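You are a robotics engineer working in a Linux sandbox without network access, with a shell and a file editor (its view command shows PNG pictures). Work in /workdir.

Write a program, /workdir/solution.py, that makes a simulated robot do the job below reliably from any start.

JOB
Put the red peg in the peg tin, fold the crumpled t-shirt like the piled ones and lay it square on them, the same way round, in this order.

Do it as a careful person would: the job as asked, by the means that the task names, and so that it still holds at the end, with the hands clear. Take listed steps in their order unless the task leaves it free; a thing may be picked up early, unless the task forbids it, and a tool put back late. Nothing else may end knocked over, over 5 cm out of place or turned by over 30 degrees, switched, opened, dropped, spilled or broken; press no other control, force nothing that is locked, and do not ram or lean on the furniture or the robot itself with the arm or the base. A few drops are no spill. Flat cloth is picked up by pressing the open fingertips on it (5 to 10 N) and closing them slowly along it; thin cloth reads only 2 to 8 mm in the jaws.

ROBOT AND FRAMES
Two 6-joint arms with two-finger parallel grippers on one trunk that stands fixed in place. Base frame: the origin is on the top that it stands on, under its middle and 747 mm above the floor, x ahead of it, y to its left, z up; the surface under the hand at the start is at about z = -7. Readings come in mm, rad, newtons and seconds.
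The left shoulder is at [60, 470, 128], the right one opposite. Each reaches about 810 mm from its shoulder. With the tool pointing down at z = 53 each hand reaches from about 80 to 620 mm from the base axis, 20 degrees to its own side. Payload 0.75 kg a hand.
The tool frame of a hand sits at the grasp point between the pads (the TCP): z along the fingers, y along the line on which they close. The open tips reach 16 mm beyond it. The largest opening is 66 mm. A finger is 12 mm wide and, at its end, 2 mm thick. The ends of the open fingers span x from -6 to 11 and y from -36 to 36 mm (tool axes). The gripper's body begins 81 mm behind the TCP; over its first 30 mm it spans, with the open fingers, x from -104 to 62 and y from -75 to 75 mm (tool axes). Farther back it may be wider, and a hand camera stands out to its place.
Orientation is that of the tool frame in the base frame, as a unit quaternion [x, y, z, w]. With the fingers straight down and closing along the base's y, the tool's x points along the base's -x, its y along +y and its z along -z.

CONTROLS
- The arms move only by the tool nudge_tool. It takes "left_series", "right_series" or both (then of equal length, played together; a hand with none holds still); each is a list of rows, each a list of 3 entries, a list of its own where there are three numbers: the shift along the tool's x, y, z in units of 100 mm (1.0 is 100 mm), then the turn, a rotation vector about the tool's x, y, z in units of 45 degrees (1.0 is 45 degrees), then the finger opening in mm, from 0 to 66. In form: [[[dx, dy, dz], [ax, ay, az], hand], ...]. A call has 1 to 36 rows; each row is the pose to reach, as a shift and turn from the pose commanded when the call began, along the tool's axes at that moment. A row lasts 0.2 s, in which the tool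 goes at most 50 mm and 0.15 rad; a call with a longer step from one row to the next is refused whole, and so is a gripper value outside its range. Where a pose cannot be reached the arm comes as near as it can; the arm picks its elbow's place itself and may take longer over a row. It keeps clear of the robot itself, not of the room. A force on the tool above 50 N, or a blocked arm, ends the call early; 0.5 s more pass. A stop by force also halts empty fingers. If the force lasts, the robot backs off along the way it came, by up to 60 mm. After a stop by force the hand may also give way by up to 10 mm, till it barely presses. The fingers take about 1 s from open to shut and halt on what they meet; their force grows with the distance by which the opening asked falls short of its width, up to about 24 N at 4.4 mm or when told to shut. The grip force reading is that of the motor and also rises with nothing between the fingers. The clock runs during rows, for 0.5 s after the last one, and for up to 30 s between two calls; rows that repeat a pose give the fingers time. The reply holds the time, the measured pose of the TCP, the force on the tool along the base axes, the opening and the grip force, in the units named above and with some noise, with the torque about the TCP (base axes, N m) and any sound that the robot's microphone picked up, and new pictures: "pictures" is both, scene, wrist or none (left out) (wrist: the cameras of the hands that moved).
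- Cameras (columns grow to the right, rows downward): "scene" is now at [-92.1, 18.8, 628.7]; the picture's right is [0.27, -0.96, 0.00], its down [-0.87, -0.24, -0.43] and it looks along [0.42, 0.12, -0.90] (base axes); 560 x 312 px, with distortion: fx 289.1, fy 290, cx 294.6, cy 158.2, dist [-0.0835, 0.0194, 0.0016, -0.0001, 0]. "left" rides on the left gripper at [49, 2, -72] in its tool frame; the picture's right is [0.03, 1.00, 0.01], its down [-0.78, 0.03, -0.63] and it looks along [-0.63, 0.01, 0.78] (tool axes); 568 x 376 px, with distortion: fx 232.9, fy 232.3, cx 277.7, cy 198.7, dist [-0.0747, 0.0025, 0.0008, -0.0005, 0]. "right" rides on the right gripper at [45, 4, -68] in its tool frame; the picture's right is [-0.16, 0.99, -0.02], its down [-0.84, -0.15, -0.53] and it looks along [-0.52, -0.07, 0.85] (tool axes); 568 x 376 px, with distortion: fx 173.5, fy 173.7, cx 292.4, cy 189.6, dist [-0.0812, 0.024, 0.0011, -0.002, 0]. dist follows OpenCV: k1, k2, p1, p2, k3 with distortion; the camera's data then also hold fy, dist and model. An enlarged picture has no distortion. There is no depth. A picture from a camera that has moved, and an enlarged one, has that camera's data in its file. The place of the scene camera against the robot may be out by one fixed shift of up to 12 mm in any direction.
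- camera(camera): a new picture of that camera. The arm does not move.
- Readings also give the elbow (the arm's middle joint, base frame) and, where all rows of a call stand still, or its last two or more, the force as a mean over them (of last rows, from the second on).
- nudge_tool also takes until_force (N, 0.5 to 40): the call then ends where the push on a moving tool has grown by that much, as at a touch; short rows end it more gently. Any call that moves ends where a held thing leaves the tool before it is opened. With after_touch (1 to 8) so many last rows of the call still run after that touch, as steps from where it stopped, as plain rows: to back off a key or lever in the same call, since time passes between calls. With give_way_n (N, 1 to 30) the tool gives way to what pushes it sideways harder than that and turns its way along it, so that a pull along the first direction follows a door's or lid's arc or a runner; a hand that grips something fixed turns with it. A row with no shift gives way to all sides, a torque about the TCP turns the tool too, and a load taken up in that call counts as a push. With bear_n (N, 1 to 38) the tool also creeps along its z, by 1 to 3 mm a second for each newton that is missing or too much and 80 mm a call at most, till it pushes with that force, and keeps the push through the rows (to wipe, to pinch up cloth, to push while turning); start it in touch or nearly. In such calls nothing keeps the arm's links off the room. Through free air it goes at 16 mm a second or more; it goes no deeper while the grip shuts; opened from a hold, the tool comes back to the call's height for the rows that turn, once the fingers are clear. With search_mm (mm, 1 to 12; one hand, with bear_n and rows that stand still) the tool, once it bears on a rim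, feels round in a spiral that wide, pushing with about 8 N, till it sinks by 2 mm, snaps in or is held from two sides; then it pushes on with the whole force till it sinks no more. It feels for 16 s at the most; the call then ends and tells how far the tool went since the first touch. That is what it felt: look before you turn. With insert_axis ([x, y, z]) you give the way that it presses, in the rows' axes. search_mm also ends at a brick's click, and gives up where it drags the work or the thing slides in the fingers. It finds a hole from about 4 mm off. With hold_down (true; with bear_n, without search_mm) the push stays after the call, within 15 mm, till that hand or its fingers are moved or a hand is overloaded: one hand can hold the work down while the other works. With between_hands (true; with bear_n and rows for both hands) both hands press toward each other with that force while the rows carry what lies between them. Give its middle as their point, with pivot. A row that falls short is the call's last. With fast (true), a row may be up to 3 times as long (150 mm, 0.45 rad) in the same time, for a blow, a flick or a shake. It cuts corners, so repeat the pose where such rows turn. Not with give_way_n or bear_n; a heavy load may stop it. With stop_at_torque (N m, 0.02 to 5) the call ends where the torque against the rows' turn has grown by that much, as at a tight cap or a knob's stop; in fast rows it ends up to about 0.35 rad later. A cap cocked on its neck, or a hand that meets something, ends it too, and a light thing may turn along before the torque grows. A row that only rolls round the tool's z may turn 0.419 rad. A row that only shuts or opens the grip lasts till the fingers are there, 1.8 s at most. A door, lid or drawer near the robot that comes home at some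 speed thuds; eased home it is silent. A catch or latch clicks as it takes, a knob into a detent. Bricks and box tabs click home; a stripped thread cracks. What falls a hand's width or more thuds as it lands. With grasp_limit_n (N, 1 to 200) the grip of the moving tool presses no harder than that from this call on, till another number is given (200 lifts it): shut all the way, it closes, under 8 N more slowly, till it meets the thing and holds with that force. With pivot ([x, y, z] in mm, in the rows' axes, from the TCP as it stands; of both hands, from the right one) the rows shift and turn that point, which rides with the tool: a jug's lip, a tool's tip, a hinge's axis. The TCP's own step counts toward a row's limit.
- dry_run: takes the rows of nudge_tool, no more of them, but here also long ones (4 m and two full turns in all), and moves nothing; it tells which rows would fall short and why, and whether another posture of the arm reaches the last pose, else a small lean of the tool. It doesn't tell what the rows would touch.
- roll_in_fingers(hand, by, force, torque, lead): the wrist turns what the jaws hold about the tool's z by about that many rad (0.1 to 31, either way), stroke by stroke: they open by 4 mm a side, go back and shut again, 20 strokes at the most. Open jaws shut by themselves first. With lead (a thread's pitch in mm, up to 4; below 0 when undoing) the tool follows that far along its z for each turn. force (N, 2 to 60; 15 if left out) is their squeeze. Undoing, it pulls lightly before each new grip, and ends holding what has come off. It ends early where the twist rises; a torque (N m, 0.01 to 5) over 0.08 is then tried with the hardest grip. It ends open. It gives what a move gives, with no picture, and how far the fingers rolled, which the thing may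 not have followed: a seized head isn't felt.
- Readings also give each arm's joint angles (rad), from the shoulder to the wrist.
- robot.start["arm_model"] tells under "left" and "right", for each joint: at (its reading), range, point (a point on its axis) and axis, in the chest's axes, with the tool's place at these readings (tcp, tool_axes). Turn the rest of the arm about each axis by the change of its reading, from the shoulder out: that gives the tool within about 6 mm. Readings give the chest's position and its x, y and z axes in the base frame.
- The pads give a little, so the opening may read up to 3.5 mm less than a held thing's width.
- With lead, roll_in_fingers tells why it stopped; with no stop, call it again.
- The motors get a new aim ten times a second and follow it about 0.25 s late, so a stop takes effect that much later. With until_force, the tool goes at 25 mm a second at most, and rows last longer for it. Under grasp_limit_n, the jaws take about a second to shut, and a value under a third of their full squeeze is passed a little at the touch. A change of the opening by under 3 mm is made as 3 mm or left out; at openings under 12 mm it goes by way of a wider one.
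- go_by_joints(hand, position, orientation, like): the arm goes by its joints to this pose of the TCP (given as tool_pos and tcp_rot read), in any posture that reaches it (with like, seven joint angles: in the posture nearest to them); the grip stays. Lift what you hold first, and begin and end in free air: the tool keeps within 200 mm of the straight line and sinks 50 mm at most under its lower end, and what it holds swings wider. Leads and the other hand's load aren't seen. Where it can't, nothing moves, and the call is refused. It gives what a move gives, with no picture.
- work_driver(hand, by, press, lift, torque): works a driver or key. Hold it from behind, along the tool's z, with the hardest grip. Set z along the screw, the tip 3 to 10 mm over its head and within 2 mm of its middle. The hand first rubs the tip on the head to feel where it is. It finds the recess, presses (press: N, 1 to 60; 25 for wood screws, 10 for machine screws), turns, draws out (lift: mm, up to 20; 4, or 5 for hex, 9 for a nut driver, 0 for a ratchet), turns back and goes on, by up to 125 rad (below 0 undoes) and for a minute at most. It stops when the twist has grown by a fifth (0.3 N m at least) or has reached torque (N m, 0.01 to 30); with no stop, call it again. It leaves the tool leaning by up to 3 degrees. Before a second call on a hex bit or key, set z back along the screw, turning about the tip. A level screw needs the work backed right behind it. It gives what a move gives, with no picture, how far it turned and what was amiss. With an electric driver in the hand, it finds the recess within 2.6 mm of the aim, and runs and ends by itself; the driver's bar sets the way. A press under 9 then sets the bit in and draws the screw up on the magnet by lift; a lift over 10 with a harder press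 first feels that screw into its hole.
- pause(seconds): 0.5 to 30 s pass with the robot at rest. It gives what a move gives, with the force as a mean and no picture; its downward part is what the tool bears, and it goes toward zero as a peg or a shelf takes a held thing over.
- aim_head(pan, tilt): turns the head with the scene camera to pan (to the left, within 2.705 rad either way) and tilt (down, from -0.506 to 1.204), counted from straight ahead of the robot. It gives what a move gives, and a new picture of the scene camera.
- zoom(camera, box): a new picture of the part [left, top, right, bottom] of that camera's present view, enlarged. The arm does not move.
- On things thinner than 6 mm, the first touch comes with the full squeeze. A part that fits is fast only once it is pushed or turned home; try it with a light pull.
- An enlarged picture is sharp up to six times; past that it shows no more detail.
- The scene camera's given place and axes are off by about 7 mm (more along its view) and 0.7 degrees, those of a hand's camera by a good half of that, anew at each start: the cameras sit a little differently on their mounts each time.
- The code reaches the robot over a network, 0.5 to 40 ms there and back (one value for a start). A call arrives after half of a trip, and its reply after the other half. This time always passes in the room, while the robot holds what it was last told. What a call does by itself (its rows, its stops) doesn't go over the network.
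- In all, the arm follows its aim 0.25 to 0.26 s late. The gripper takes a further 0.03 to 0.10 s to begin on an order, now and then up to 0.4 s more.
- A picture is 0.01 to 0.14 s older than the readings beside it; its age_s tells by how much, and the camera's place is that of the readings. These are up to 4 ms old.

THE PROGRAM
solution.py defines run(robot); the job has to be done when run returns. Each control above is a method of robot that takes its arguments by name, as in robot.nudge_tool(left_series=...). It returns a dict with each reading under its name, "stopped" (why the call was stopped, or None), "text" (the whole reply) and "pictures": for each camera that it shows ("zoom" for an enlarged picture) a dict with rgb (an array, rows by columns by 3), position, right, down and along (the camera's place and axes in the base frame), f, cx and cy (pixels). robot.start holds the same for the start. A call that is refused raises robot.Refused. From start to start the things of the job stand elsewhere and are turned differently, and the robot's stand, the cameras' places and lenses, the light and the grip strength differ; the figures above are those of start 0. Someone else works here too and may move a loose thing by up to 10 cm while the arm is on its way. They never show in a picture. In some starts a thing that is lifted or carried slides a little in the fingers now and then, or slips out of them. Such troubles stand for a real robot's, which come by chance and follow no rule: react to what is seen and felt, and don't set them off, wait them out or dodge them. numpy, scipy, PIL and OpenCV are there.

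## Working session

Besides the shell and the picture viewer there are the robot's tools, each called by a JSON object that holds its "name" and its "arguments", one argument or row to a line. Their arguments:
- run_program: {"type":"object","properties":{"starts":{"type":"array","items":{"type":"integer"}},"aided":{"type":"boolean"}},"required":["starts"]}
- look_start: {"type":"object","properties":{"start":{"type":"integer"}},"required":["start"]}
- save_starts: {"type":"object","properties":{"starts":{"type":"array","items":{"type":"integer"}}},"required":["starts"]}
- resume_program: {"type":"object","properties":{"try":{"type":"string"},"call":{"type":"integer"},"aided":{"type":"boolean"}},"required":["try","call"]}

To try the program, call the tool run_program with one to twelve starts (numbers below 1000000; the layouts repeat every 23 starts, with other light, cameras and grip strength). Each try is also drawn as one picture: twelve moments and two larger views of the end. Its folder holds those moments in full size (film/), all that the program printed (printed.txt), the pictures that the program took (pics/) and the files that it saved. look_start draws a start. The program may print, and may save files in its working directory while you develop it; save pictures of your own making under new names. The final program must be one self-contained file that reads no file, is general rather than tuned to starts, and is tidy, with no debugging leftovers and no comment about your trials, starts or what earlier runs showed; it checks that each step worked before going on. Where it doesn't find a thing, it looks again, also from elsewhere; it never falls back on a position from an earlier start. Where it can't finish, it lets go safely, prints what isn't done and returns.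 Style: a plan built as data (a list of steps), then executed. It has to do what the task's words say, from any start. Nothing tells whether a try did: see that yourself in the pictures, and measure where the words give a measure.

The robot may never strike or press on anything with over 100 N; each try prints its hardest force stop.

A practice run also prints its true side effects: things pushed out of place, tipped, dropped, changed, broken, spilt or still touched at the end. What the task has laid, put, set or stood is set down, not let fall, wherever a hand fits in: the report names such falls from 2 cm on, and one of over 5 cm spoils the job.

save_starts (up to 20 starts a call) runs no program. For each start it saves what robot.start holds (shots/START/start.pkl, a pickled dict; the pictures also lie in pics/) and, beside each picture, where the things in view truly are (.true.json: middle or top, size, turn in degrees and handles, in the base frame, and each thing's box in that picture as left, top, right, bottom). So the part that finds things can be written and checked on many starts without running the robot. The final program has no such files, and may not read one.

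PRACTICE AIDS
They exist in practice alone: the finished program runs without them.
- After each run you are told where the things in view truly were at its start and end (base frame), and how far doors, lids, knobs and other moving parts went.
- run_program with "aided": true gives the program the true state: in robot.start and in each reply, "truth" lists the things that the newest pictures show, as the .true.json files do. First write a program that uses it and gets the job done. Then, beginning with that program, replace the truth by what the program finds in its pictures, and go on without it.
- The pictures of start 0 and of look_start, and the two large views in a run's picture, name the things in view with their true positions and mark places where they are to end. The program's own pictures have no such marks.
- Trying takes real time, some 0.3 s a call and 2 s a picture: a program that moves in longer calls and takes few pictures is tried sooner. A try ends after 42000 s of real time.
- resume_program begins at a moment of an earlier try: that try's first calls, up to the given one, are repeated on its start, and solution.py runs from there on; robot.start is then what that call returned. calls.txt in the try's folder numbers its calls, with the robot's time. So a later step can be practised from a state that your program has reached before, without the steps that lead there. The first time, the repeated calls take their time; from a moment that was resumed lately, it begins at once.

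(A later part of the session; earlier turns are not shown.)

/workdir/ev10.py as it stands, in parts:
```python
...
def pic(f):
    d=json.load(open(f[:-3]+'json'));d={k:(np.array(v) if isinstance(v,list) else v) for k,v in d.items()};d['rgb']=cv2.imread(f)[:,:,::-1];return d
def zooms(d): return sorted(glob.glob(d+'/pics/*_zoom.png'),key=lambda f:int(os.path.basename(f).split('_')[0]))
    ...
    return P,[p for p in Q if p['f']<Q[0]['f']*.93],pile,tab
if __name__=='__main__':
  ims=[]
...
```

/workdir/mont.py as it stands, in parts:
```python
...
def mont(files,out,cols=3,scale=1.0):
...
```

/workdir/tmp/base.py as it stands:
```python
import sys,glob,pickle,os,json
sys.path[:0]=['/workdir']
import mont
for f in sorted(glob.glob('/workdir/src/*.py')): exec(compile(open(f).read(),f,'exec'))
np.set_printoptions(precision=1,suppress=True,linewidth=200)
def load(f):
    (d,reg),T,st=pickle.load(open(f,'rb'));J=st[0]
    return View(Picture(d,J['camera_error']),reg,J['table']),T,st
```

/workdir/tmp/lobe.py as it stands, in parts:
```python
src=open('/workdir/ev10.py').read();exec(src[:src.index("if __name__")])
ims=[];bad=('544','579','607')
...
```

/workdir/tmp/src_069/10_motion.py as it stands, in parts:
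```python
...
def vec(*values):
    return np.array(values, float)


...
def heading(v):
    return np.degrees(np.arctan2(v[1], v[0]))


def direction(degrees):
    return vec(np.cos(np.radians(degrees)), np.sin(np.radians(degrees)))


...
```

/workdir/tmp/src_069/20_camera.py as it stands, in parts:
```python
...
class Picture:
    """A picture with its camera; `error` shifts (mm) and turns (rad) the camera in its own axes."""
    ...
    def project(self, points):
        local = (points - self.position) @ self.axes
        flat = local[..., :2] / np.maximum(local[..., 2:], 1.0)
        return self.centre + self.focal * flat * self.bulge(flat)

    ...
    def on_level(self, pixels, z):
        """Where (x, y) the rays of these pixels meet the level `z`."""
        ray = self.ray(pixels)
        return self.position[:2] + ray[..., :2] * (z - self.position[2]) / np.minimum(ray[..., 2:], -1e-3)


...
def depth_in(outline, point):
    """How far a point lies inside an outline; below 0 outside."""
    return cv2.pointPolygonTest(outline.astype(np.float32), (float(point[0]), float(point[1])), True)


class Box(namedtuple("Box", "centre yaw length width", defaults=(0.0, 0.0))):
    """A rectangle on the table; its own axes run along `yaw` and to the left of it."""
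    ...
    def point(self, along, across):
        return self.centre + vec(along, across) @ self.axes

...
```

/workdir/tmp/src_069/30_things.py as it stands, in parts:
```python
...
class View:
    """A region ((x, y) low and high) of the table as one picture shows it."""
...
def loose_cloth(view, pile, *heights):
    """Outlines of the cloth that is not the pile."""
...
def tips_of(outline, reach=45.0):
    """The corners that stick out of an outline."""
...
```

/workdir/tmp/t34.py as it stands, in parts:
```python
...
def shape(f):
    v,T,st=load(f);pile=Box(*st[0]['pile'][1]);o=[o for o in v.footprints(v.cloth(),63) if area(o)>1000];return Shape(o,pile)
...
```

{"name": "run_program", "arguments": {
  "starts": [618,619,620,621,622,623,624,625,626,627,628,629]
}}

```text
start 618: the program ran to its end; ended at 320 s after 162 calls; force stops 0; side effects: none; picture: runs/069_start618/film.png
truly, at the start (base frame, mm): red peg middle [101.0, 24.0, 4.0], turned 43.0 degrees; peg tin top [317.0, -199.0, -1.0], turned -94.0 degrees; green t-shirt middle [182.0, 183.0, 21.0], its own corners (two of the hem, then the upper outer ends) [[197.0, 171.0, -4.0], [183.0, 236.0, -4.0], [174.0, 277.0, 0.0], [222.0, 92.0, -4.0]], the middle of its top edge [218.0, 292.0, -3.0], 24% lying open; blue peg middle [338.0, -175.0, 8.0], turned -94.0 degrees; peg tin middle [317.0, -199.0, 13.0], turned -94.0 degrees; folded green t-shirt middle [39.0, -232.0, 26.0], turned -95.0 degrees; folded green t-shirt middle [50.0, -229.0, 5.0], turned -98.0 degrees; washing basket middle [562.0, 509.0, 29.0], turned -7.0 degrees
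truly, at the end (base frame, mm): red peg middle [313.0, -209.0, 8.0], turned 84.0 degrees; peg tin top [318.0, -199.0, -1.0], turned -94.0 degrees; green t-shirt middle [33.0, -230.0, 48.0], its own corners (two of the hem, then the upper outer ends) [[130.0, -207.0, 40.0], [119.0, -221.0, 41.0], [112.0, -179.0, 38.0], [0.0, -268.0, 51.0]], the middle of its top edge [141.0, -236.0, 42.0], 26% lying open; peg tin middle [318.0, -199.0, 13.0], turned -94.0 degrees; washing basket middle [562.0, 509.0, 29.0], turned -7.0 degrees; blue peg middle [342.0, -175.0, 8.0], turned -89.0 degrees; folded green t-shirt middle [39.0, -232.0, 26.0], turned -95.0 degrees; folded green t-shirt middle [50.0, -229.0, 5.0], turned -98.0 degrees

start 619: the program ran to its end; ended at 287 s after 151 calls; force stops 0; side effects: none; picture: runs/069_start619/film.png
truly, at the start (base frame, mm): red peg middle [114.0, -77.0, 2.0], turned -22.0 degrees; peg tin top [322.0, -197.0, -2.0], turned -95.0 degrees; green t-shirt middle [169.0, 140.0, 20.0], its own corners (two of the hem, then the upper outer ends) [[188.0, 140.0, -4.0], [136.0, 182.0, -4.0], [103.0, 209.0, 0.0], [256.0, 93.0, -5.0]], the middle of its top edge [129.0, 248.0, -4.0], 24% lying open; blue peg middle [342.0, -172.0, 6.0], turned -95.0 degrees; peg tin middle [322.0, -197.0, 12.0], turned -95.0 degrees; folded green t-shirt middle [12.0, -225.0, 26.0], turned -82.0 degrees; folded green t-shirt middle [24.0, -217.0, 5.0], turned -85.0 degrees
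truly, at the end (base frame, mm): red peg middle [322.0, -215.0, 6.0], turned 84.0 degrees; peg tin top [322.0, -197.0, -2.0], turned -95.0 degrees; green t-shirt middle [-1.0, -228.0, 47.0], its own corners (two of the hem, then the upper outer ends) [[103.0, -182.0, 45.0], [76.0, -212.0, 38.0], [19.0, -177.0, 37.0], [20.0, -262.0, 45.0]], the middle of its top edge [107.0, -221.0, 45.0], 28% lying open; washing basket middle [365.0, 543.0, 30.0], turned 35.0 degrees; peg tin middle [322.0, -197.0, 12.0], turned -95.0 degrees; blue peg middle [346.0, -170.0, 6.0], turned -94.0 degrees; folded green t-shirt middle [24.0, -217.0, 5.0], turned -85.0 degrees

start 620: the program ran to its end; ended at 321 s after 176 calls; force stops 0; side effects: none; picture: runs/069_start620/film.png
truly, at the start (base frame, mm): red peg middle [296.0, 20.0, 6.0], turned 117.0 degrees; peg tin top [325.0, -211.0, 1.0], turned -71.0 degrees; green t-shirt middle [224.0, 184.0, 23.0], its own corners (two of the hem, then the upper outer ends) [[242.0, 179.0, -1.0], [203.0, 234.0, -1.0], [177.0, 267.0, 3.0], [296.0, 118.0, -2.0]], the middle of its top edge [212.0, 299.0, -1.0], 24% lying open; blue peg middle [334.0, -181.0, 10.0], turned -71.0 degrees; peg tin middle [325.0, -211.0, 14.0], turned -71.0 degrees; folded green t-shirt middle [67.0, -216.0, 29.0], turned -84.0 degrees; folded green t-shirt middle [79.0, -209.0, 7.0], turned -86.0 degrees; washing basket middle [422.0, 570.0, 31.0], turned 5.0 degrees
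truly, at the end (base frame, mm): red peg middle [324.0, -225.0, 10.0], turned 112.0 degrees; peg tin top [324.0, -212.0, 1.0], turned -71.0 degrees; green t-shirt middle [61.0, -218.0, 52.0], its own corners (two of the hem, then the upper outer ends) [[159.0, -190.0, 42.0], [140.0, -199.0, 40.0], [73.0, -167.0, 41.0], [75.0, -241.0, 54.0]], the middle of its top edge [168.0, -210.0, 48.0], 27% lying open; washing basket middle [422.0, 570.0, 31.0], turned 5.0 degrees; peg tin middle [324.0, -212.0, 14.0], turned -71.0 degrees; blue peg middle [332.0, -182.0, 10.0], turned -71.0 degrees; folded green t-shirt middle [67.0, -216.0, 29.0], turned -84.0 degrees; folded green t-shirt middle [79.0, -209.0, 7.0], turned -86.0 degrees

start 621: the program ran to its end; ended at 280 s after 149 calls; force stops 0; side effects: none; picture: runs/069_start621/film.png
truly, at the start (base frame, mm): red peg middle [97.0, -35.0, 1.0], turned 22.0 degrees; peg tin top [259.0, -184.0, -3.0], turned -94.0 degrees; green t-shirt middle [123.0, 217.0, 18.0], its own corners (two of the hem, then the upper outer ends) [[137.0, 205.0, -6.0], [124.0, 270.0, -6.0], [116.0, 312.0, -2.0], [160.0, 126.0, -6.0]], the middle of its top edge [160.0, 326.0, -6.0], 24% lying open; blue peg middle [279.0, -161.0, 5.0], turned -94.0 degrees; peg tin middle [259.0, -184.0, 10.0], turned -94.0 degrees; folded green t-shirt middle [36.0, -235.0, 24.0], turned -93.0 degrees; folded green t-shirt middle [47.0, -231.0, 3.0], turned -95.0 degrees
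truly, at the end (base frame, mm): red peg middle [259.0, -202.0, 5.0], turned 86.0 degrees; peg tin top [261.0, -184.0, -3.0], turned -94.0 degrees; green t-shirt middle [25.0, -233.0, 48.0], its own corners (two of the hem, then the upper outer ends) [[110.0, -221.0, 43.0], [106.0, -232.0, 36.0], [58.0, -193.0, 35.0], [25.0, -258.0, 45.0]], the middle of its top edge [137.0, -235.0, 38.0], 28% lying open; washing basket middle [462.0, 547.0, 30.0], turned 11.0 degrees; peg tin middle [261.0, -184.0, 10.0], turned -94.0 degrees; blue peg middle [287.0, -161.0, 5.0], turned -91.0 degrees; folded green t-shirt middle [36.0, -235.0, 24.0], turned -93.0 degrees; folded green t-shirt middle [47.0, -231.0, 3.0], turned -95.0 degrees

start 622: the program ran to its end; ended at 295 s after 150 calls; force stops 0; side effects: none; picture: runs/069_start622/film.png
truly, at the start (base frame, mm): red peg middle [273.0, 63.0, 6.0], turned -23.0 degrees; peg tin top [337.0, -160.0, 1.0], turned -117.0 degrees; green t-shirt middle [82.0, 176.0, 23.0], its own corners (two of the hem, then the upper outer ends) [[96.0, 164.0, -1.0], [84.0, 230.0, -1.0], [77.0, 271.0, 3.0], [118.0, 84.0, -1.0]], the middle of its top edge [122.0, 284.0, -1.0], 24% lying open; peg tin middle [337.0, -160.0, 14.0], turned -117.0 degrees; blue peg middle [366.0, -145.0, 9.0], turned -117.0 degrees; folded green t-shirt middle [8.0, -235.0, 29.0], turned -95.0 degrees; folded green t-shirt middle [18.0, -234.0, 8.0], turned -98.0 degrees; washing basket middle [464.0, 498.0, 31.0], turned 42.0 degrees
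truly, at the end (base frame, mm): red peg middle [324.0, -162.0, 9.0], turned -119.0 degrees; peg tin top [332.0, -158.0, 1.0], turned -119.0 degrees; green t-shirt middle [-1.0, -233.0, 52.0], its own corners (two of the hem, then the upper outer ends) [[96.0, -224.0, 41.0], [84.0, -239.0, 41.0], [19.0, -198.0, 41.0], [13.0, -261.0, 54.0]], the middle of its top edge [108.0, -244.0, 49.0], 28% lying open; washing basket middle [464.0, 498.0, 31.0], turned 42.0 degrees; peg tin middle [332.0, -158.0, 14.0], turned -119.0 degrees; blue peg middle [364.0, -144.0, 9.0], turned -115.0 degrees; folded green t-shirt middle [8.0, -235.0, 29.0], turned -95.0 degrees; folded green t-shirt middle [18.0, -234.0, 8.0], turned -98.0 degrees

start 623: the program ran to its end; ended at 291 s after 156 calls; force stops 0; side effects: none; picture: runs/069_start623/film.png
truly, at the start (base frame, mm): red peg middle [186.0, 58.0, 6.0], turned -177.0 degrees; peg tin top [360.0, -199.0, 2.0], turned -96.0 degrees; green t-shirt middle [171.0, 227.0, 24.0], its own corners (two of the hem, then the upper outer ends) [[190.0, 226.0, -1.0], [140.0, 270.0, -1.0], [108.0, 298.0, 3.0], [256.0, 177.0, -1.0]], the middle of its top edge [136.0, 336.0, -1.0], 24% lying open; blue peg middle [380.0, -175.0, 10.0], turned -96.0 degrees; peg tin middle [360.0, -199.0, 14.0], turned -96.0 degrees; folded green t-shirt middle [103.0, -227.0, 29.0], turned -89.0 degrees; folded green t-shirt middle [113.0, -227.0, 8.0], turned -92.0 degrees
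truly, at the end (base frame, mm): red peg middle [354.0, -205.0, 10.0], turned -99.0 degrees; peg tin top [359.0, -202.0, 2.0], turned -98.0 degrees; green t-shirt middle [93.0, -231.0, 52.0], its own corners (two of the hem, then the upper outer ends) [[191.0, -208.0, 41.0], [169.0, -239.0, 42.0], [105.0, -208.0, 40.0], [105.0, -261.0, 57.0]], the middle of its top edge [199.0, -233.0, 44.0], 29% lying open; washing basket middle [375.0, 636.0, 34.0], turned 4.0 degrees; peg tin middle [359.0, -202.0, 14.0], turned -98.0 degrees; folded green t-shirt middle [103.0, -227.0, 29.0], turned -89.0 degrees; blue peg middle [383.0, -178.0, 10.0], turned -96.0 degrees; folded green t-shirt middle [113.0, -227.0, 8.0], turned -92.0 degrees

start 624: the program ran to its end; ended at 314 s after 176 calls; force stops 0; side effects: none; picture: runs/069_start624/film.png
truly, at the start (base frame, mm): red peg middle [388.0, 44.0, 0.0], turned -123.0 degrees; peg tin top [232.0, -255.0, -4.0], turned -103.0 degrees; green t-shirt middle [171.0, 202.0, 18.0], its own corners (two of the hem, then the upper outer ends) [[189.0, 197.0, -7.0], [150.0, 251.0, -7.0], [125.0, 285.0, -3.0], [244.0, 135.0, -7.0]], the middle of its top edge [160.0, 316.0, -6.0], 24% lying open; blue peg middle [255.0, -235.0, 5.0], turned -103.0 degrees; peg tin middle [232.0, -255.0, 11.0], turned -103.0 degrees; folded green t-shirt middle [20.0, -204.0, 23.0], turned -93.0 degrees; folded green t-shirt middle [31.0, -200.0, 2.0], turned -96.0 degrees; washing basket middle [457.0, 578.0, 25.0], turned -13.0 degrees
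truly, at the end (base frame, mm): red peg middle [224.0, -268.0, 5.0], turned -107.0 degrees; peg tin top [232.0, -260.0, -4.0], turned -110.0 degrees; green t-shirt middle [17.0, -205.0, 46.0], its own corners (two of the hem, then the upper outer ends) [[126.0, -179.0, 42.0], [115.0, -216.0, 35.0], [44.0, -164.0, 35.0], [26.0, -239.0, 47.0]], the middle of its top edge [119.0, -221.0, 48.0], 27% lying open; peg tin middle [232.0, -260.0, 11.0], turned -110.0 degrees; blue peg middle [263.0, -242.0, 5.0], turned -112.0 degrees; washing basket middle [457.0, 578.0, 25.0], turned -13.0 degrees; folded green t-shirt middle [20.0, -204.0, 23.0], turned -93.0 degrees; folded green t-shirt middle [31.0, -200.0, 2.0], turned -96.0 degrees
open_hem: the shirt has not opened

start 625: the program ran to its end; ended at 786 s after 395 calls; force stops 0; side effects: none; picture: runs/069_start625/film.png
truly, at the start (base frame, mm): red peg middle [286.0, 109.0, 3.0], turned 86.0 degrees; peg tin top [311.0, -159.0, -1.0], turned -94.0 degrees; green t-shirt middle [151.0, 206.0, 20.0], its own corners (two of the hem, then the upper outer ends) [[170.0, 207.0, -4.0], [116.0, 246.0, -4.0], [82.0, 271.0, 0.0], [240.0, 164.0, -4.0]], the middle of its top edge [105.0, 311.0, -4.0], 24% lying open; blue peg middle [332.0, -136.0, 8.0], turned -94.0 degrees; peg tin middle [311.0, -159.0, 13.0], turned -94.0 degrees; washing basket middle [414.0, 529.0, 30.0], turned 35.0 degrees; folded green t-shirt middle [35.0, -241.0, 26.0], turned -91.0 degrees; folded green t-shirt middle [45.0, -239.0, 5.0], turned -93.0 degrees
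truly, at the end (base frame, mm): red peg middle [315.0, -163.0, 7.0], turned 88.0 degrees; peg tin top [313.0, -157.0, -1.0], turned -94.0 degrees; green t-shirt middle [32.0, -242.0, 49.0], its own corners (two of the hem, then the upper outer ends) [[121.0, -207.0, 43.0], [108.0, -232.0, 40.0], [91.0, -191.0, 37.0], [38.0, -273.0, 52.0]], the middle of its top edge [142.0, -248.0, 39.0], 27% lying open; washing basket middle [414.0, 529.0, 30.0], turned 35.0 degrees; peg tin middle [313.0, -157.0, 13.0], turned -94.0 degrees; blue peg middle [336.0, -134.0, 8.0], turned -93.0 degrees; folded green t-shirt middle [35.0, -241.0, 26.0], turned -91.0 degrees; folded green t-shirt middle [45.0, -239.0, 5.0], turned -93.0 degrees
lay_on_pile: the right hand has no hold
turn_face_up: no second sleeve shows
open_hem: the shirt has not opened

start 626: the program ran to its end; ended at 314 s after 166 calls; force stops 0; side effects: none; picture: runs/069_start626/film.png
truly, at the start (base frame, mm): red peg middle [129.0, -20.0, 0.0], turned 166.0 degrees; peg tin top [283.0, -207.0, -4.0], turned -105.0 degrees; green t-shirt middle [121.0, 207.0, 18.0], its own corners (two of the hem, then the upper outer ends) [[136.0, 195.0, -7.0], [122.0, 260.0, -7.0], [113.0, 301.0, -3.0], [160.0, 116.0, -7.0]], the middle of its top edge [158.0, 316.0, -6.0], 24% lying open; blue peg middle [307.0, -189.0, 4.0], turned -105.0 degrees; peg tin middle [283.0, -207.0, 9.0], turned -105.0 degrees; folded green t-shirt middle [39.0, -248.0, 23.0], turned -84.0 degrees; folded green t-shirt middle [50.0, -242.0, 2.0], turned -86.0 degrees
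truly, at the end (base frame, mm): red peg middle [269.0, -227.0, 4.0], turned -104.0 degrees; peg tin top [282.0, -207.0, -4.0], turned -105.0 degrees; green t-shirt middle [39.0, -249.0, 46.0], its own corners (two of the hem, then the upper outer ends) [[131.0, -196.0, 37.0], [139.0, -278.0, 39.0], [63.0, -221.0, 35.0], [51.0, -279.0, 45.0]], the middle of its top edge [143.0, -248.0, 39.0], 28% lying open; washing basket middle [364.0, 581.0, 27.0], turned -55.0 degrees; peg tin middle [282.0, -207.0, 9.0], turned -105.0 degrees; blue peg middle [308.0, -189.0, 4.0], turned -100.0 degrees; folded green t-shirt middle [39.0, -248.0, 23.0], turned -84.0 degrees; folded green t-shirt middle [50.0, -242.0, 2.0], turned -86.0 degrees

start 627: the program ran to its end; ended at 295 s after 158 calls; force stops 0; side effects: none; picture: runs/069_start627/film.png
truly, at the start (base frame, mm): red peg middle [101.0, 33.0, 4.0], turned -149.0 degrees; peg tin top [231.0, -192.0, 1.0], turned -62.0 degrees; green t-shirt middle [137.0, 202.0, 22.0], its own corners (two of the hem, then the upper outer ends) [[155.0, 204.0, -2.0], [99.0, 240.0, -2.0], [63.0, 262.0, 2.0], [229.0, 167.0, -2.0]], the middle of its top edge [84.0, 304.0, -2.0], 24% lying open; blue peg middle [235.0, -159.0, 9.0], turned -62.0 degrees; peg tin middle [231.0, -192.0, 15.0], turned -62.0 degrees; washing basket middle [375.0, 583.0, 32.0], turned 6.0 degrees; folded green t-shirt middle [-1.0, -191.0, 28.0], turned -85.0 degrees; folded green t-shirt middle [10.0, -185.0, 7.0], turned -87.0 degrees
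truly, at the end (base frame, mm): red peg middle [246.0, -217.0, 9.0], turned -63.0 degrees; peg tin top [231.0, -192.0, 1.0], turned -62.0 degrees; green t-shirt middle [-3.0, -195.0, 50.0], its own corners (two of the hem, then the upper outer ends) [[83.0, -178.0, 40.0], [100.0, -214.0, 41.0], [27.0, -162.0, 44.0], [10.0, -225.0, 55.0]], the middle of its top edge [101.0, -189.0, 45.0], 28% lying open; washing basket middle [375.0, 583.0, 32.0], turned 6.0 degrees; peg tin middle [231.0, -192.0, 15.0], turned -62.0 degrees; blue peg middle [235.0, -159.0, 9.0], turned -62.0 degrees; folded green t-shirt middle [-1.0, -191.0, 28.0], turned -85.0 degrees; folded green t-shirt middle [10.0, -185.0, 7.0], turned -87.0 degrees

start 628: the program ran to its end; ended at 306 s after 162 calls; force stops 0; side effects: none; picture: runs/069_start628/film.png
truly, at the start (base frame, mm): red peg middle [196.0, 19.0, 5.0], turned -34.0 degrees; peg tin top [269.0, -249.0, 1.0], turned -118.0 degrees; green t-shirt middle [101.0, 216.0, 23.0], its own corners (two of the hem, then the upper outer ends) [[120.0, 216.0, -1.0], [69.0, 259.0, -1.0], [37.0, 286.0, 3.0], [188.0, 169.0, -2.0]], the middle of its top edge [63.0, 325.0, -1.0], 24% lying open; blue peg middle [297.0, -235.0, 9.0], turned -118.0 degrees; peg tin middle [269.0, -249.0, 14.0], turned -118.0 degrees; folded green t-shirt middle [19.0, -199.0, 29.0], turned -93.0 degrees; folded green t-shirt middle [29.0, -195.0, 8.0], turned -96.0 degrees; washing basket middle [483.0, 600.0, 35.0], turned -4.0 degrees
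truly, at the end (base frame, mm): red peg middle [258.0, -258.0, 9.0], turned 64.0 degrees; peg tin top [268.0, -249.0, 1.0], turned -118.0 degrees; green t-shirt middle [10.0, -200.0, 51.0], its own corners (two of the hem, then the upper outer ends) [[73.0, -184.0, 52.0], [90.0, -226.0, 44.0], [65.0, -150.0, 40.0], [30.0, -235.0, 53.0]], the middle of its top edge [127.0, -212.0, 45.0], 29% lying open; peg tin middle [268.0, -249.0, 14.0], turned -118.0 degrees; blue peg middle [299.0, -235.0, 9.0], turned -114.0 degrees; washing basket middle [483.0, 600.0, 35.0], turned -4.0 degrees; folded green t-shirt middle [29.0, -195.0, 8.0], turned -96.0 degrees

start 629: the program ran to its end; ended at 290 s after 149 calls; force stops 0; side effects: none; picture: runs/069_start629/film.png
truly, at the start (base frame, mm): red peg middle [147.0, -29.0, 1.0], turned -46.0 degrees; peg tin top [306.0, -216.0, -3.0], turned -92.0 degrees; green t-shirt middle [196.0, 206.0, 19.0], its own corners (two of the hem, then the upper outer ends) [[213.0, 198.0, -5.0], [183.0, 258.0, -5.0], [164.0, 295.0, -1.0], [257.0, 128.0, -6.0]], the middle of its top edge [203.0, 321.0, -5.0], 24% lying open; blue peg middle [326.0, -192.0, 5.0], turned -92.0 degrees; peg tin middle [306.0, -216.0, 10.0], turned -92.0 degrees; folded green t-shirt middle [67.0, -242.0, 25.0], turned -87.0 degrees; folded green t-shirt middle [80.0, -236.0, 3.0], turned -90.0 degrees
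truly, at the end (base frame, mm): red peg middle [299.0, -223.0, 5.0], turned 89.0 degrees; peg tin top [306.0, -216.0, -3.0], turned -92.0 degrees; green t-shirt middle [62.0, -251.0, 47.0], its own corners (two of the hem, then the upper outer ends) [[158.0, -219.0, 37.0], [150.0, -245.0, 37.0], [83.0, -191.0, 36.0], [89.0, -285.0, 44.0]], the middle of its top edge [172.0, -250.0, 41.0], 27% lying open; washing basket middle [438.0, 610.0, 31.0], turned 1.0 degrees; peg tin middle [306.0, -216.0, 10.0], turned -92.0 degrees; blue peg middle [327.0, -192.0, 5.0], turned -89.0 degrees; folded green t-shirt middle [67.0, -242.0, 25.0], turned -87.0 degrees; folded green t-shirt middle [80.0, -236.0, 3.0], turned -90.0 degrees
```

```bash
cd /workdir; python3 ev10.py 069 4; cat ev11.py
```

```text
069_start618 front -1 rear 0 right 0 left 5 right edge [-1, -2, -4, -7, -10] print [-13. -16.]
069_start619 front -6 rear 3 right 2 left 6 right edge [2, 2, 2, 1, 2] print [-20.  -7.]
069_start620 front 0 rear 0 right 8 left 7 right edge [3, 5, 6, 6, 8] print [-12. -15.]
069_start621 front -5 rear -2 right 2 left 3 right edge [-3, -1, 0, 2, 0] print [-11.  -5.]
069_start622 front -3 rear -3 right 13 left 5 right edge [2, 4, 5, 5, 11] print [-11.  -6.]
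069_start623 front -9 rear 0 right 7 left 4 right edge [4, 5, 5, 6, 6] print [-13.  -7.]
069_start624 front -1 rear -5 right 0 left 0 right edge [-1, 0, -1, -4, -9] print [-17. -11.]
069_start625 front 4 rear -2 right 6 left 6 right edge [6, 4, 2, 0, -5] print [ -5. -17.]
069_start626 front -3 rear -1 right 9 left 9 right edge [7, 6, 3, 2, -7] print [-12.  -3.]
069_start627 front 0 rear -4 right 8 left 4 right edge [8, 8, 6, 3, -2] print [-7. -8.]
069_start628 front 0 rear 0 right 5 left 3 right edge [4, 5, 2, 1, -4] print [ -3. -13.]
069_start629 front 1 rear -2 right 10 left 9 right edge [3, 10, 8, 6, 7] print [-13. -19.]
import sys,glob,os,cv2,mont
fs=sorted(glob.glob(f'runs/{sys.argv[1]}/pics/*_zoom.png'),key=lambda f:int(os.path.basename(f).split('_')[0]))
print(len(fs));ims=[]
for i in range(int(sys.argv[2]),min(int(sys.argv[3]),len(fs))):
    im=cv2.imread(fs[i]);cv2.putText(im,str(i),(5,25),0,.9,(0,255,255),2);ims.append(im)
mont.mont(ims,'tmp/v.png',int(sys.argv[4]),float(sys.argv[5]))
```

View /workdir/tmp/v.png

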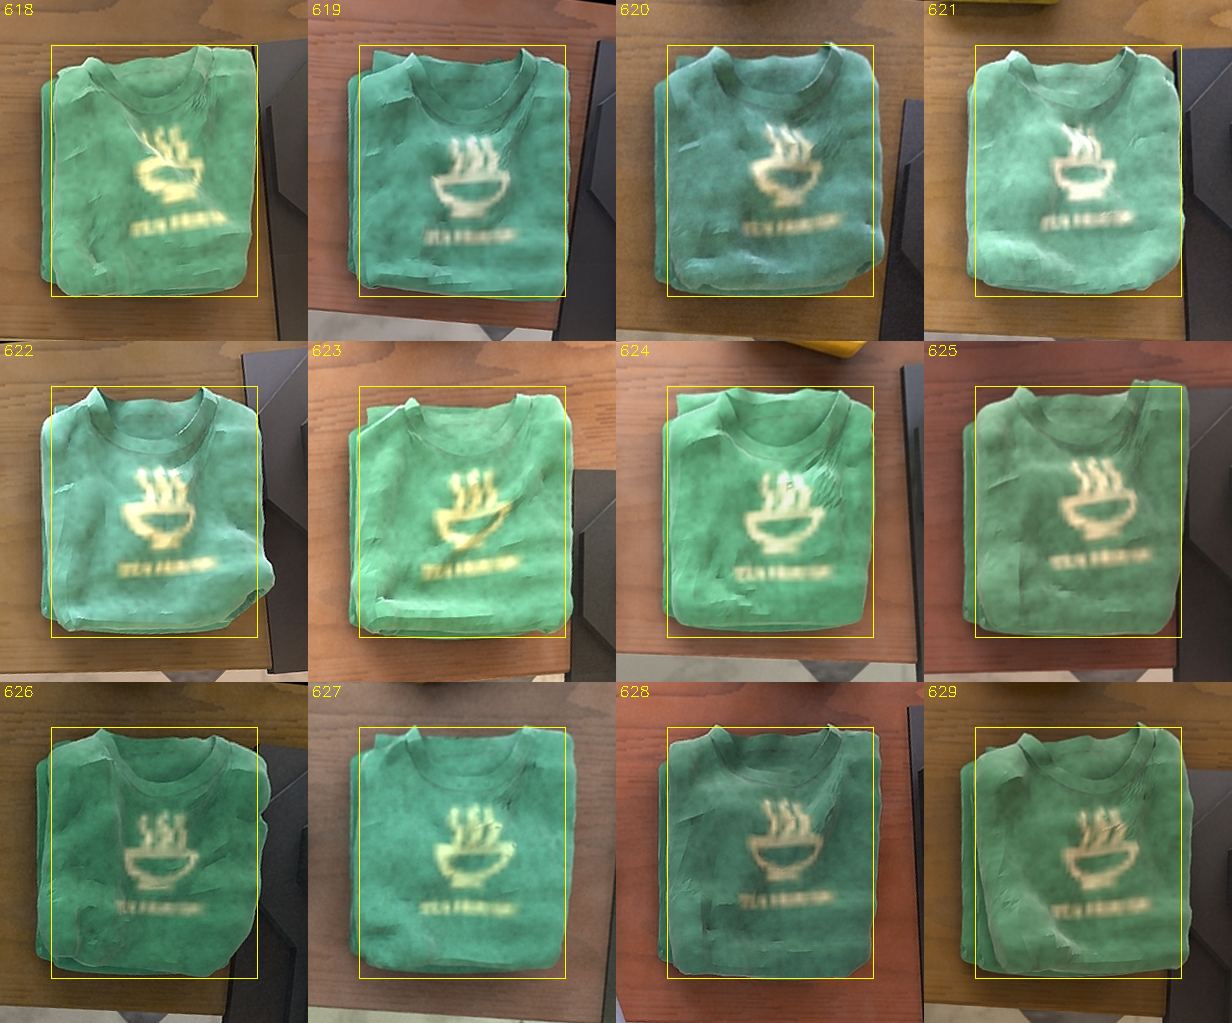

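```bash
cd /workdir && python3 ev11.py 069_start624 23 35 4 0.62; cp tmp/v.png tmp/v1.png; python3 ev11.py 069_start625 30 70 8 0.36
```

```text
51
95
```

View /workdir/tmp/v1.png

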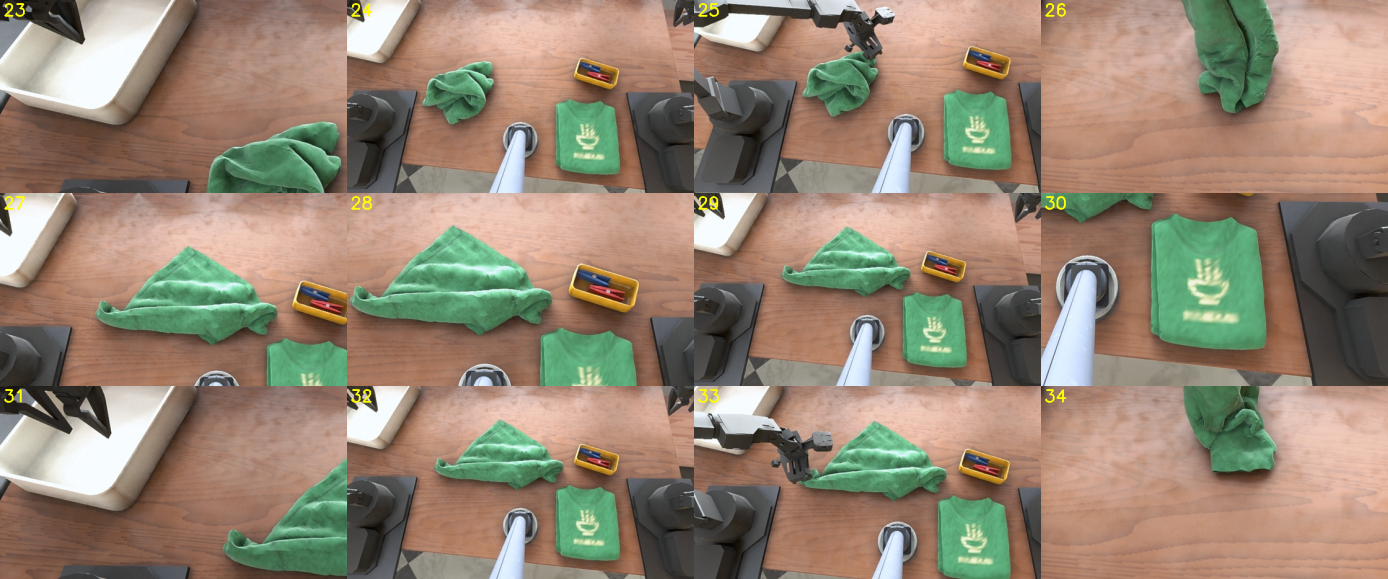

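View /workdir/tmp/v.png

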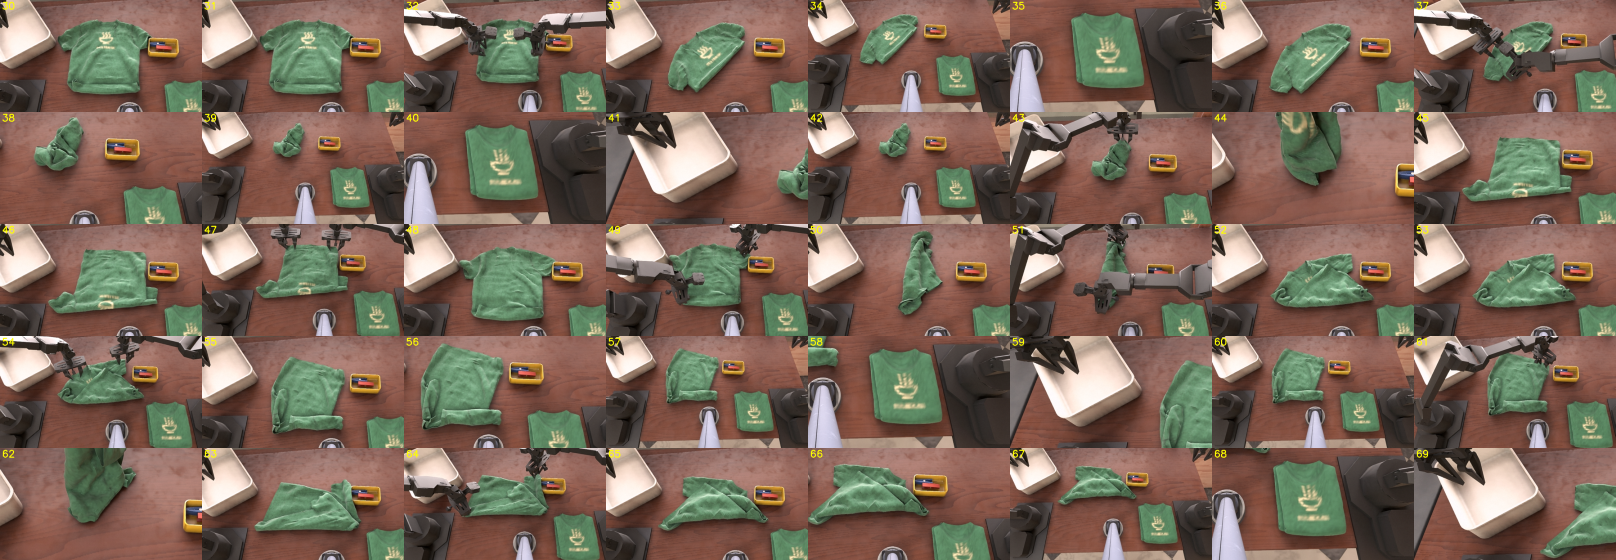

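```bash
cd /workdir && cat runs/0[56][0-9]_*/printed.txt | sort | uniq -c | sort -rn | head -40; ls runs/069_start625 runs/069_start625/film; sed -n 112,135p runs/069_start625/calls.txt
```

```text
     21 open_hem: the shirt has not opened
     16 lay_by_hem: the hem does not lie open
     11 fold_in_half: the shirt does not lie face up
      6 take_sleeves: a hand did not get to its place
      5 lay_on_pile: the print does not show on the pile
      4 turn_face_up: the fingers did not take up the cloth
      4 stow_peg: a move was cut short
      4 lay_by_hem: the sleeves were in the wrong hands
      3 smooth_shoulders: the fingers did not take up the cloth
      2 turn_face_up: the hem does not lie open
      2 turn_face_up: no second sleeve shows
      2 take_sleeves: the fingers did not take up the cloth
      2 stow_peg: the red peg is not in the tin
      2 lay_on_pile: the right hand has no hold
      2 fold_in_half: the shirt does not lie flat
      2 check_packet: the shirt's rear edge is 26 mm off the pile's
      2 check_packet: test
      1 take_sleeves: the right hand cannot reach [486. 208.  62.]
      1 take_sleeves: no tip of the shirt sticks out
      1 take_crease: the shirt has moved
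      1 stow_peg: the fingers came down on something
      1 lay_by_sleeves: the right hand has no hold
      1 fold_in_half: an edge of the shirt is not where it should be
      1 check_packet: the shirt's right edge is 26 mm off the pile's
      1 check_packet: the shirt's right edge is 20 mm off the pile's
      1 check_packet: the shirt's rear edge is 20 mm off the pile's
      1 check_packet: the shirt's rear edge is 16 mm off the pile's
      1 check_packet: the shirt's rear edge is 15 mm off the pile's
      1 check_packet: the shirt's left edge is 20 mm off the pile's
      1 check_packet: the shirt's left edge is 19 mm off the pile's
      1 check_packet: the shirt is not folded about its middle
      1 Traceback (most recent call last):
      1 Not done: folding the t-shirt neatly onto the pile
      1 Not done: checking that the red peg is still in the tin
      1 <run_path>.Trouble: the shirt lies too near to something else
      1   File "solution.py", line 889, in level_grip
      1   File "solution.py", line 1442, in run
      1   File "<frozen runpy>", line 88, in _run_code
      1   File "<frozen runpy>", line 203, in _run_module_as_main
runs/069_start625:
calls.txt
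film
film.png
pics
printed.txt
solution.py

runs/069_start625/film:
00_0s.png
01_17s.png
02_57s.png
03_83s.png
04_126s.png
05_166s.png
06_239s.png
07_307s.png
08_432s.png
09_537s.png
10_708s.png
11_786s.png
112 185.3 s nudge_tool
113 186.1 s nudge_tool
114 186.1 s zoom
115 188.9 s nudge_tool
116 191.6 s nudge_tool
117 200.5 s nudge_tool
118 201.6 s nudge_tool
119 207.8 s nudge_tool
120 209.2 s nudge_tool
121 210.9 s nudge_tool
122 211.8 s nudge_tool
123 218.1 s nudge_tool
124 225.3 s nudge_tool
125 229.4 s nudge_tool
126 230.9 s nudge_tool
127 232.1 s nudge_tool
128 235.2 s nudge_tool
129 235.2 s zoom
130 235.5 s zoom
131 235.6 s zoom
132 235.7 s zoom
133 235.7 s zoom
134 238.9 s nudge_tool
135 239.6 s nudge_tool
```

View /workdir/runs/069_start625/film.png

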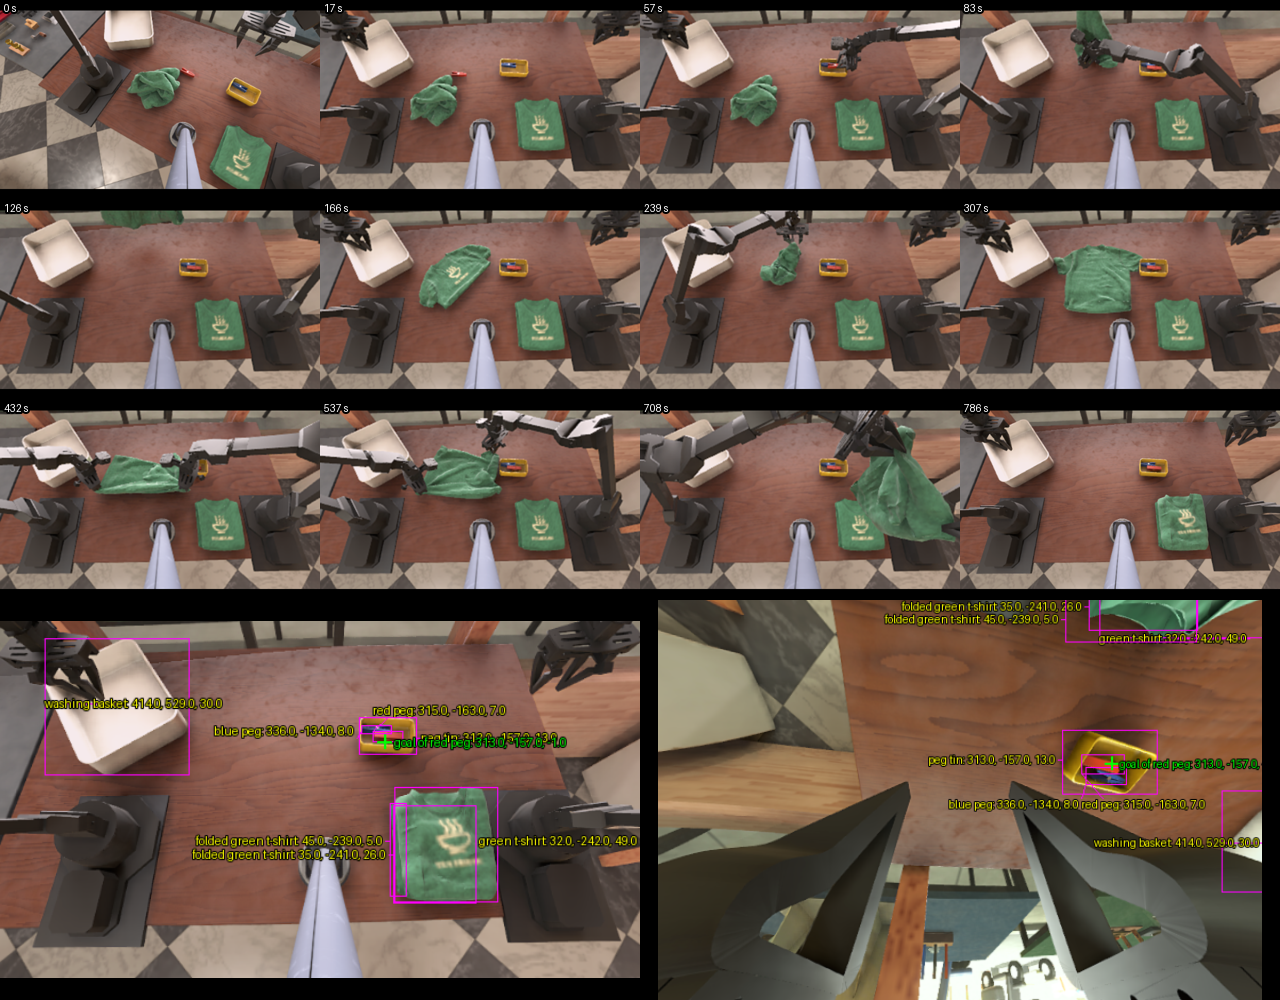

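```bash
cd /workdir && grep -l "has no hold\|has moved" runs/*/printed.txt | while read f; do echo $f $(grep "has no hold\|has moved" $f); done; cat moved.py; for d in $(grep -l "lay_on_pile: the right hand has no hold" runs/*/printed.txt); do d=$(dirname $d); [ -f $d/log.txt ] && grep -B12 -m1 "TROUBLE lay_on_pile the right" $d/log.txt | cut -c1-260; done
```

```text
runs/039_start17/printed.txt TROUBLE lay_on_pile the left hand has no hold
runs/039_start5/printed.txt TROUBLE lay_on_pile the left hand has no hold
runs/039_start8/printed.txt TROUBLE lay_by_hem the right hand has no hold
runs/040_start19/printed.txt TROUBLE lay_by_hem the left hand has no hold TROUBLE lay_on_pile the left hand has no hold TROUBLE lay_on_pile the left hand has no hold TROUBLE lay_on_pile the left hand has no hold
runs/040_start5/printed.txt TROUBLE lay_by_hem the left hand has no hold
runs/040_start8/printed.txt TROUBLE lay_on_pile the right hand has no hold
runs/040_start9/printed.txt TROUBLE fold_in_half the left hand has no hold TROUBLE fold_in_half the left hand has no hold TROUBLE fold_in_half the left hand has no hold
runs/043_start233/printed.txt TROUBLE take_sleeves the right hand has no hold
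runs/043_start246/printed.txt TROUBLE stow_peg the right hand has no hold
runs/052_start508/printed.txt lay_on_pile: the right hand has no hold
runs/052_start520/printed.txt lay_by_sleeves: the right hand has no hold
runs/057_start532/printed.txt take_crease: the shirt has moved
runs/069_start625/printed.txt lay_on_pile: the right hand has no hold
import sys,glob,pickle,re,numpy as np
exec(open('/workdir/tmp/base.py').read())
for d in sorted(glob.glob(f'/workdir/runs/{sys.argv[1]}_start*'),key=lambda d:int(re.findall(r'start(\d+)',d)[0])):
    last={};out=[]
    for f in sorted(glob.glob(d+'/k_*.pkl')):
        T=pickle.load(open(f,'rb'))[1]
        for n,t in T.items():
            if n.startswith(('peg tin','folded','wash')):
                c=np.array(t['centre'][:2])
                if n in last and np.linalg.norm(c-last[n])>3: out.append(f"{f.split('/')[-1][2:-4]}:{n[:7]}{(c-last[n]).astype(int).tolist()}")
                last[n]=c
    if out: print(d.split('/')[-1],out)
== locate_pile: resume at call 195 t=339.7 real=4203
   shirt take_crease [[263, 288, 0], [443, 100, 0], [465, 36, 21], [195, 285, 24], [369, 202, 3]] 0.48 31.0
   length 224 49
#197 t=343.5 pinch>hover l[273 253  17] o50.5 F[2 0 3] r[168 133  17] o50.2 F[0 1 3] 
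#198 t=344.3 pinch>hover l[266 251   7] o50.5 F[2 0 5] r[168 132   6] o50.2 F[-1  1  3] 
#200 t=347.1 pinch>bear l[267 249   4] o50.2 F[ 0  3 12] 
#201 t=349.8 pinch>bear r[170 137   0] o50.2 F[-1 -2 12] 
#202 t=358.1 take_crease>pinch l[267 247   4] o7.8 F[2 0 9] r[175 137   0] o7.2 F[ 0  4 11] 
#203 t=359.2 take_crease>pinch l[260 253  21] o7.2 F[ 0  0 -6] r[173 128   1] o6.7 F[ 0  1 -3] 
   bite 3 {'left': 7.2, 'right': 6.7}
== take_crease: resume at call 204 t=360.3 real=4580
#205 t=363.9 carry>guide l[333 135 353] o7.0 F[ 3 -2  3] r[198   0 352] o0.0 F[ 0 -2 -2] ['stopped in row 13 (right hand): the held thing left the tool; the commanded pose is now the measured one']
TROUBLE lay_on_pile the right hand has no hold
```

```bash
cd /workdir && cat > tmp/lobe2.py <<'EOF'
src=open('/workdir/ev10.py').read();exec(src[:src.index("if __name__")])
if not os.path.exists('tmp/lobes.pkl') or 'new' in sys.argv:
    L=[]
    for d in sorted(glob.glob('runs/0[67][0-9]_start*'),reverse=True):
        try:
            P=[pic(f) for f in zooms(d)[24:30]];p=next(p for p in P if np.linalg.norm(Picture(p).on_level(vec(280,156),-4)-(370,110))<45 and p['f']>500)
        except Exception as e: continue
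        pr=open(d+'/printed.txt').read() if os.path.exists(d+'/printed.txt') else ''
        L.append((d[6:8]+'_'+d[-3:],pr.startswith('open_hem'),p))
    pickle.dump(L,open('tmp/lobes.pkl','wb'))
L=pickle.load(open('tmp/lobes.pkl','rb'));print(len(L));R=[]
for name,bad,p in L:
    v=View(Picture(p),((200,-80),(560,300)),-4);o=loose_cloth(v,Box(vec(30,-220),0,228,188),8)[0]
    tips=[t for t in tips_of(o,60) if t.point[0]<500];t=max(tips,key=lambda t:t.point@direction(155));yaw=np.clip(heading(-t.outward),20,90);g=t.point-23*t.outward+9*direction(yaw+90)
    # how far the cloth reaches to the left of the grip
    s=np.arange(-20,80,1.);ins=np.array([depth_in(o,g+a*direction(yaw+90))>0 for a in s]);edge=s[ins].max() if ins.any() else -20
    k=1.15;uv=np.dstack(np.mgrid[110:-45:-1/k,60:-100:-1/k]);xy=g+uv
    im=cv2.remap(p['rgb'][:,:,::-1],v.picture.project(np.dstack([xy,np.full(xy.shape[:2],4)])).astype('float32'),None,cv2.INTER_CUBIC);im=np.clip(im*130./np.median(im[...,1][:110,55:120]),0,255).astype('uint8')
    px=lambda q:(int((60-(q-g)[1])*k),int((110-(q-g)[0])*k))
    for a in(-15.5,15.5): c=g+a*direction(yaw+90);cv2.line(im,px(c-6*direction(yaw)),px(c+6*direction(yaw)),(0,0,255),2)
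    for q in tips: cv2.circle(im,px(q.point),2,(255,0,255),-1)
    cv2.putText(im,f'{name} {edge:.0f}'+(' BAD' if bad else ''),(3,14),0,.45,(0,255,255));R.append((-edge,name,im))
R.sort(key=lambda r:r[:2]);print([-r[0] for r in R][::6])
mont.mont([r[2] for r in R[:24]+R[-8:]],'tmp/v.png',8)
EOF
python3 tmp/lobe2.py new
```

```text
106
[np.float64(25.0), np.float64(21.0), np.float64(18.0), np.float64(17.0), np.float64(16.0), np.float64(15.0), np.float64(15.0), np.float64(14.0), np.float64(13.0), np.float64(13.0), np.float64(12.0), np.float64(12.0), np.float64(11.0), np.float64(10.0), np.float64(9.0), np.float64(9.0), np.float64(8.0), np.float64(6.0)]
```

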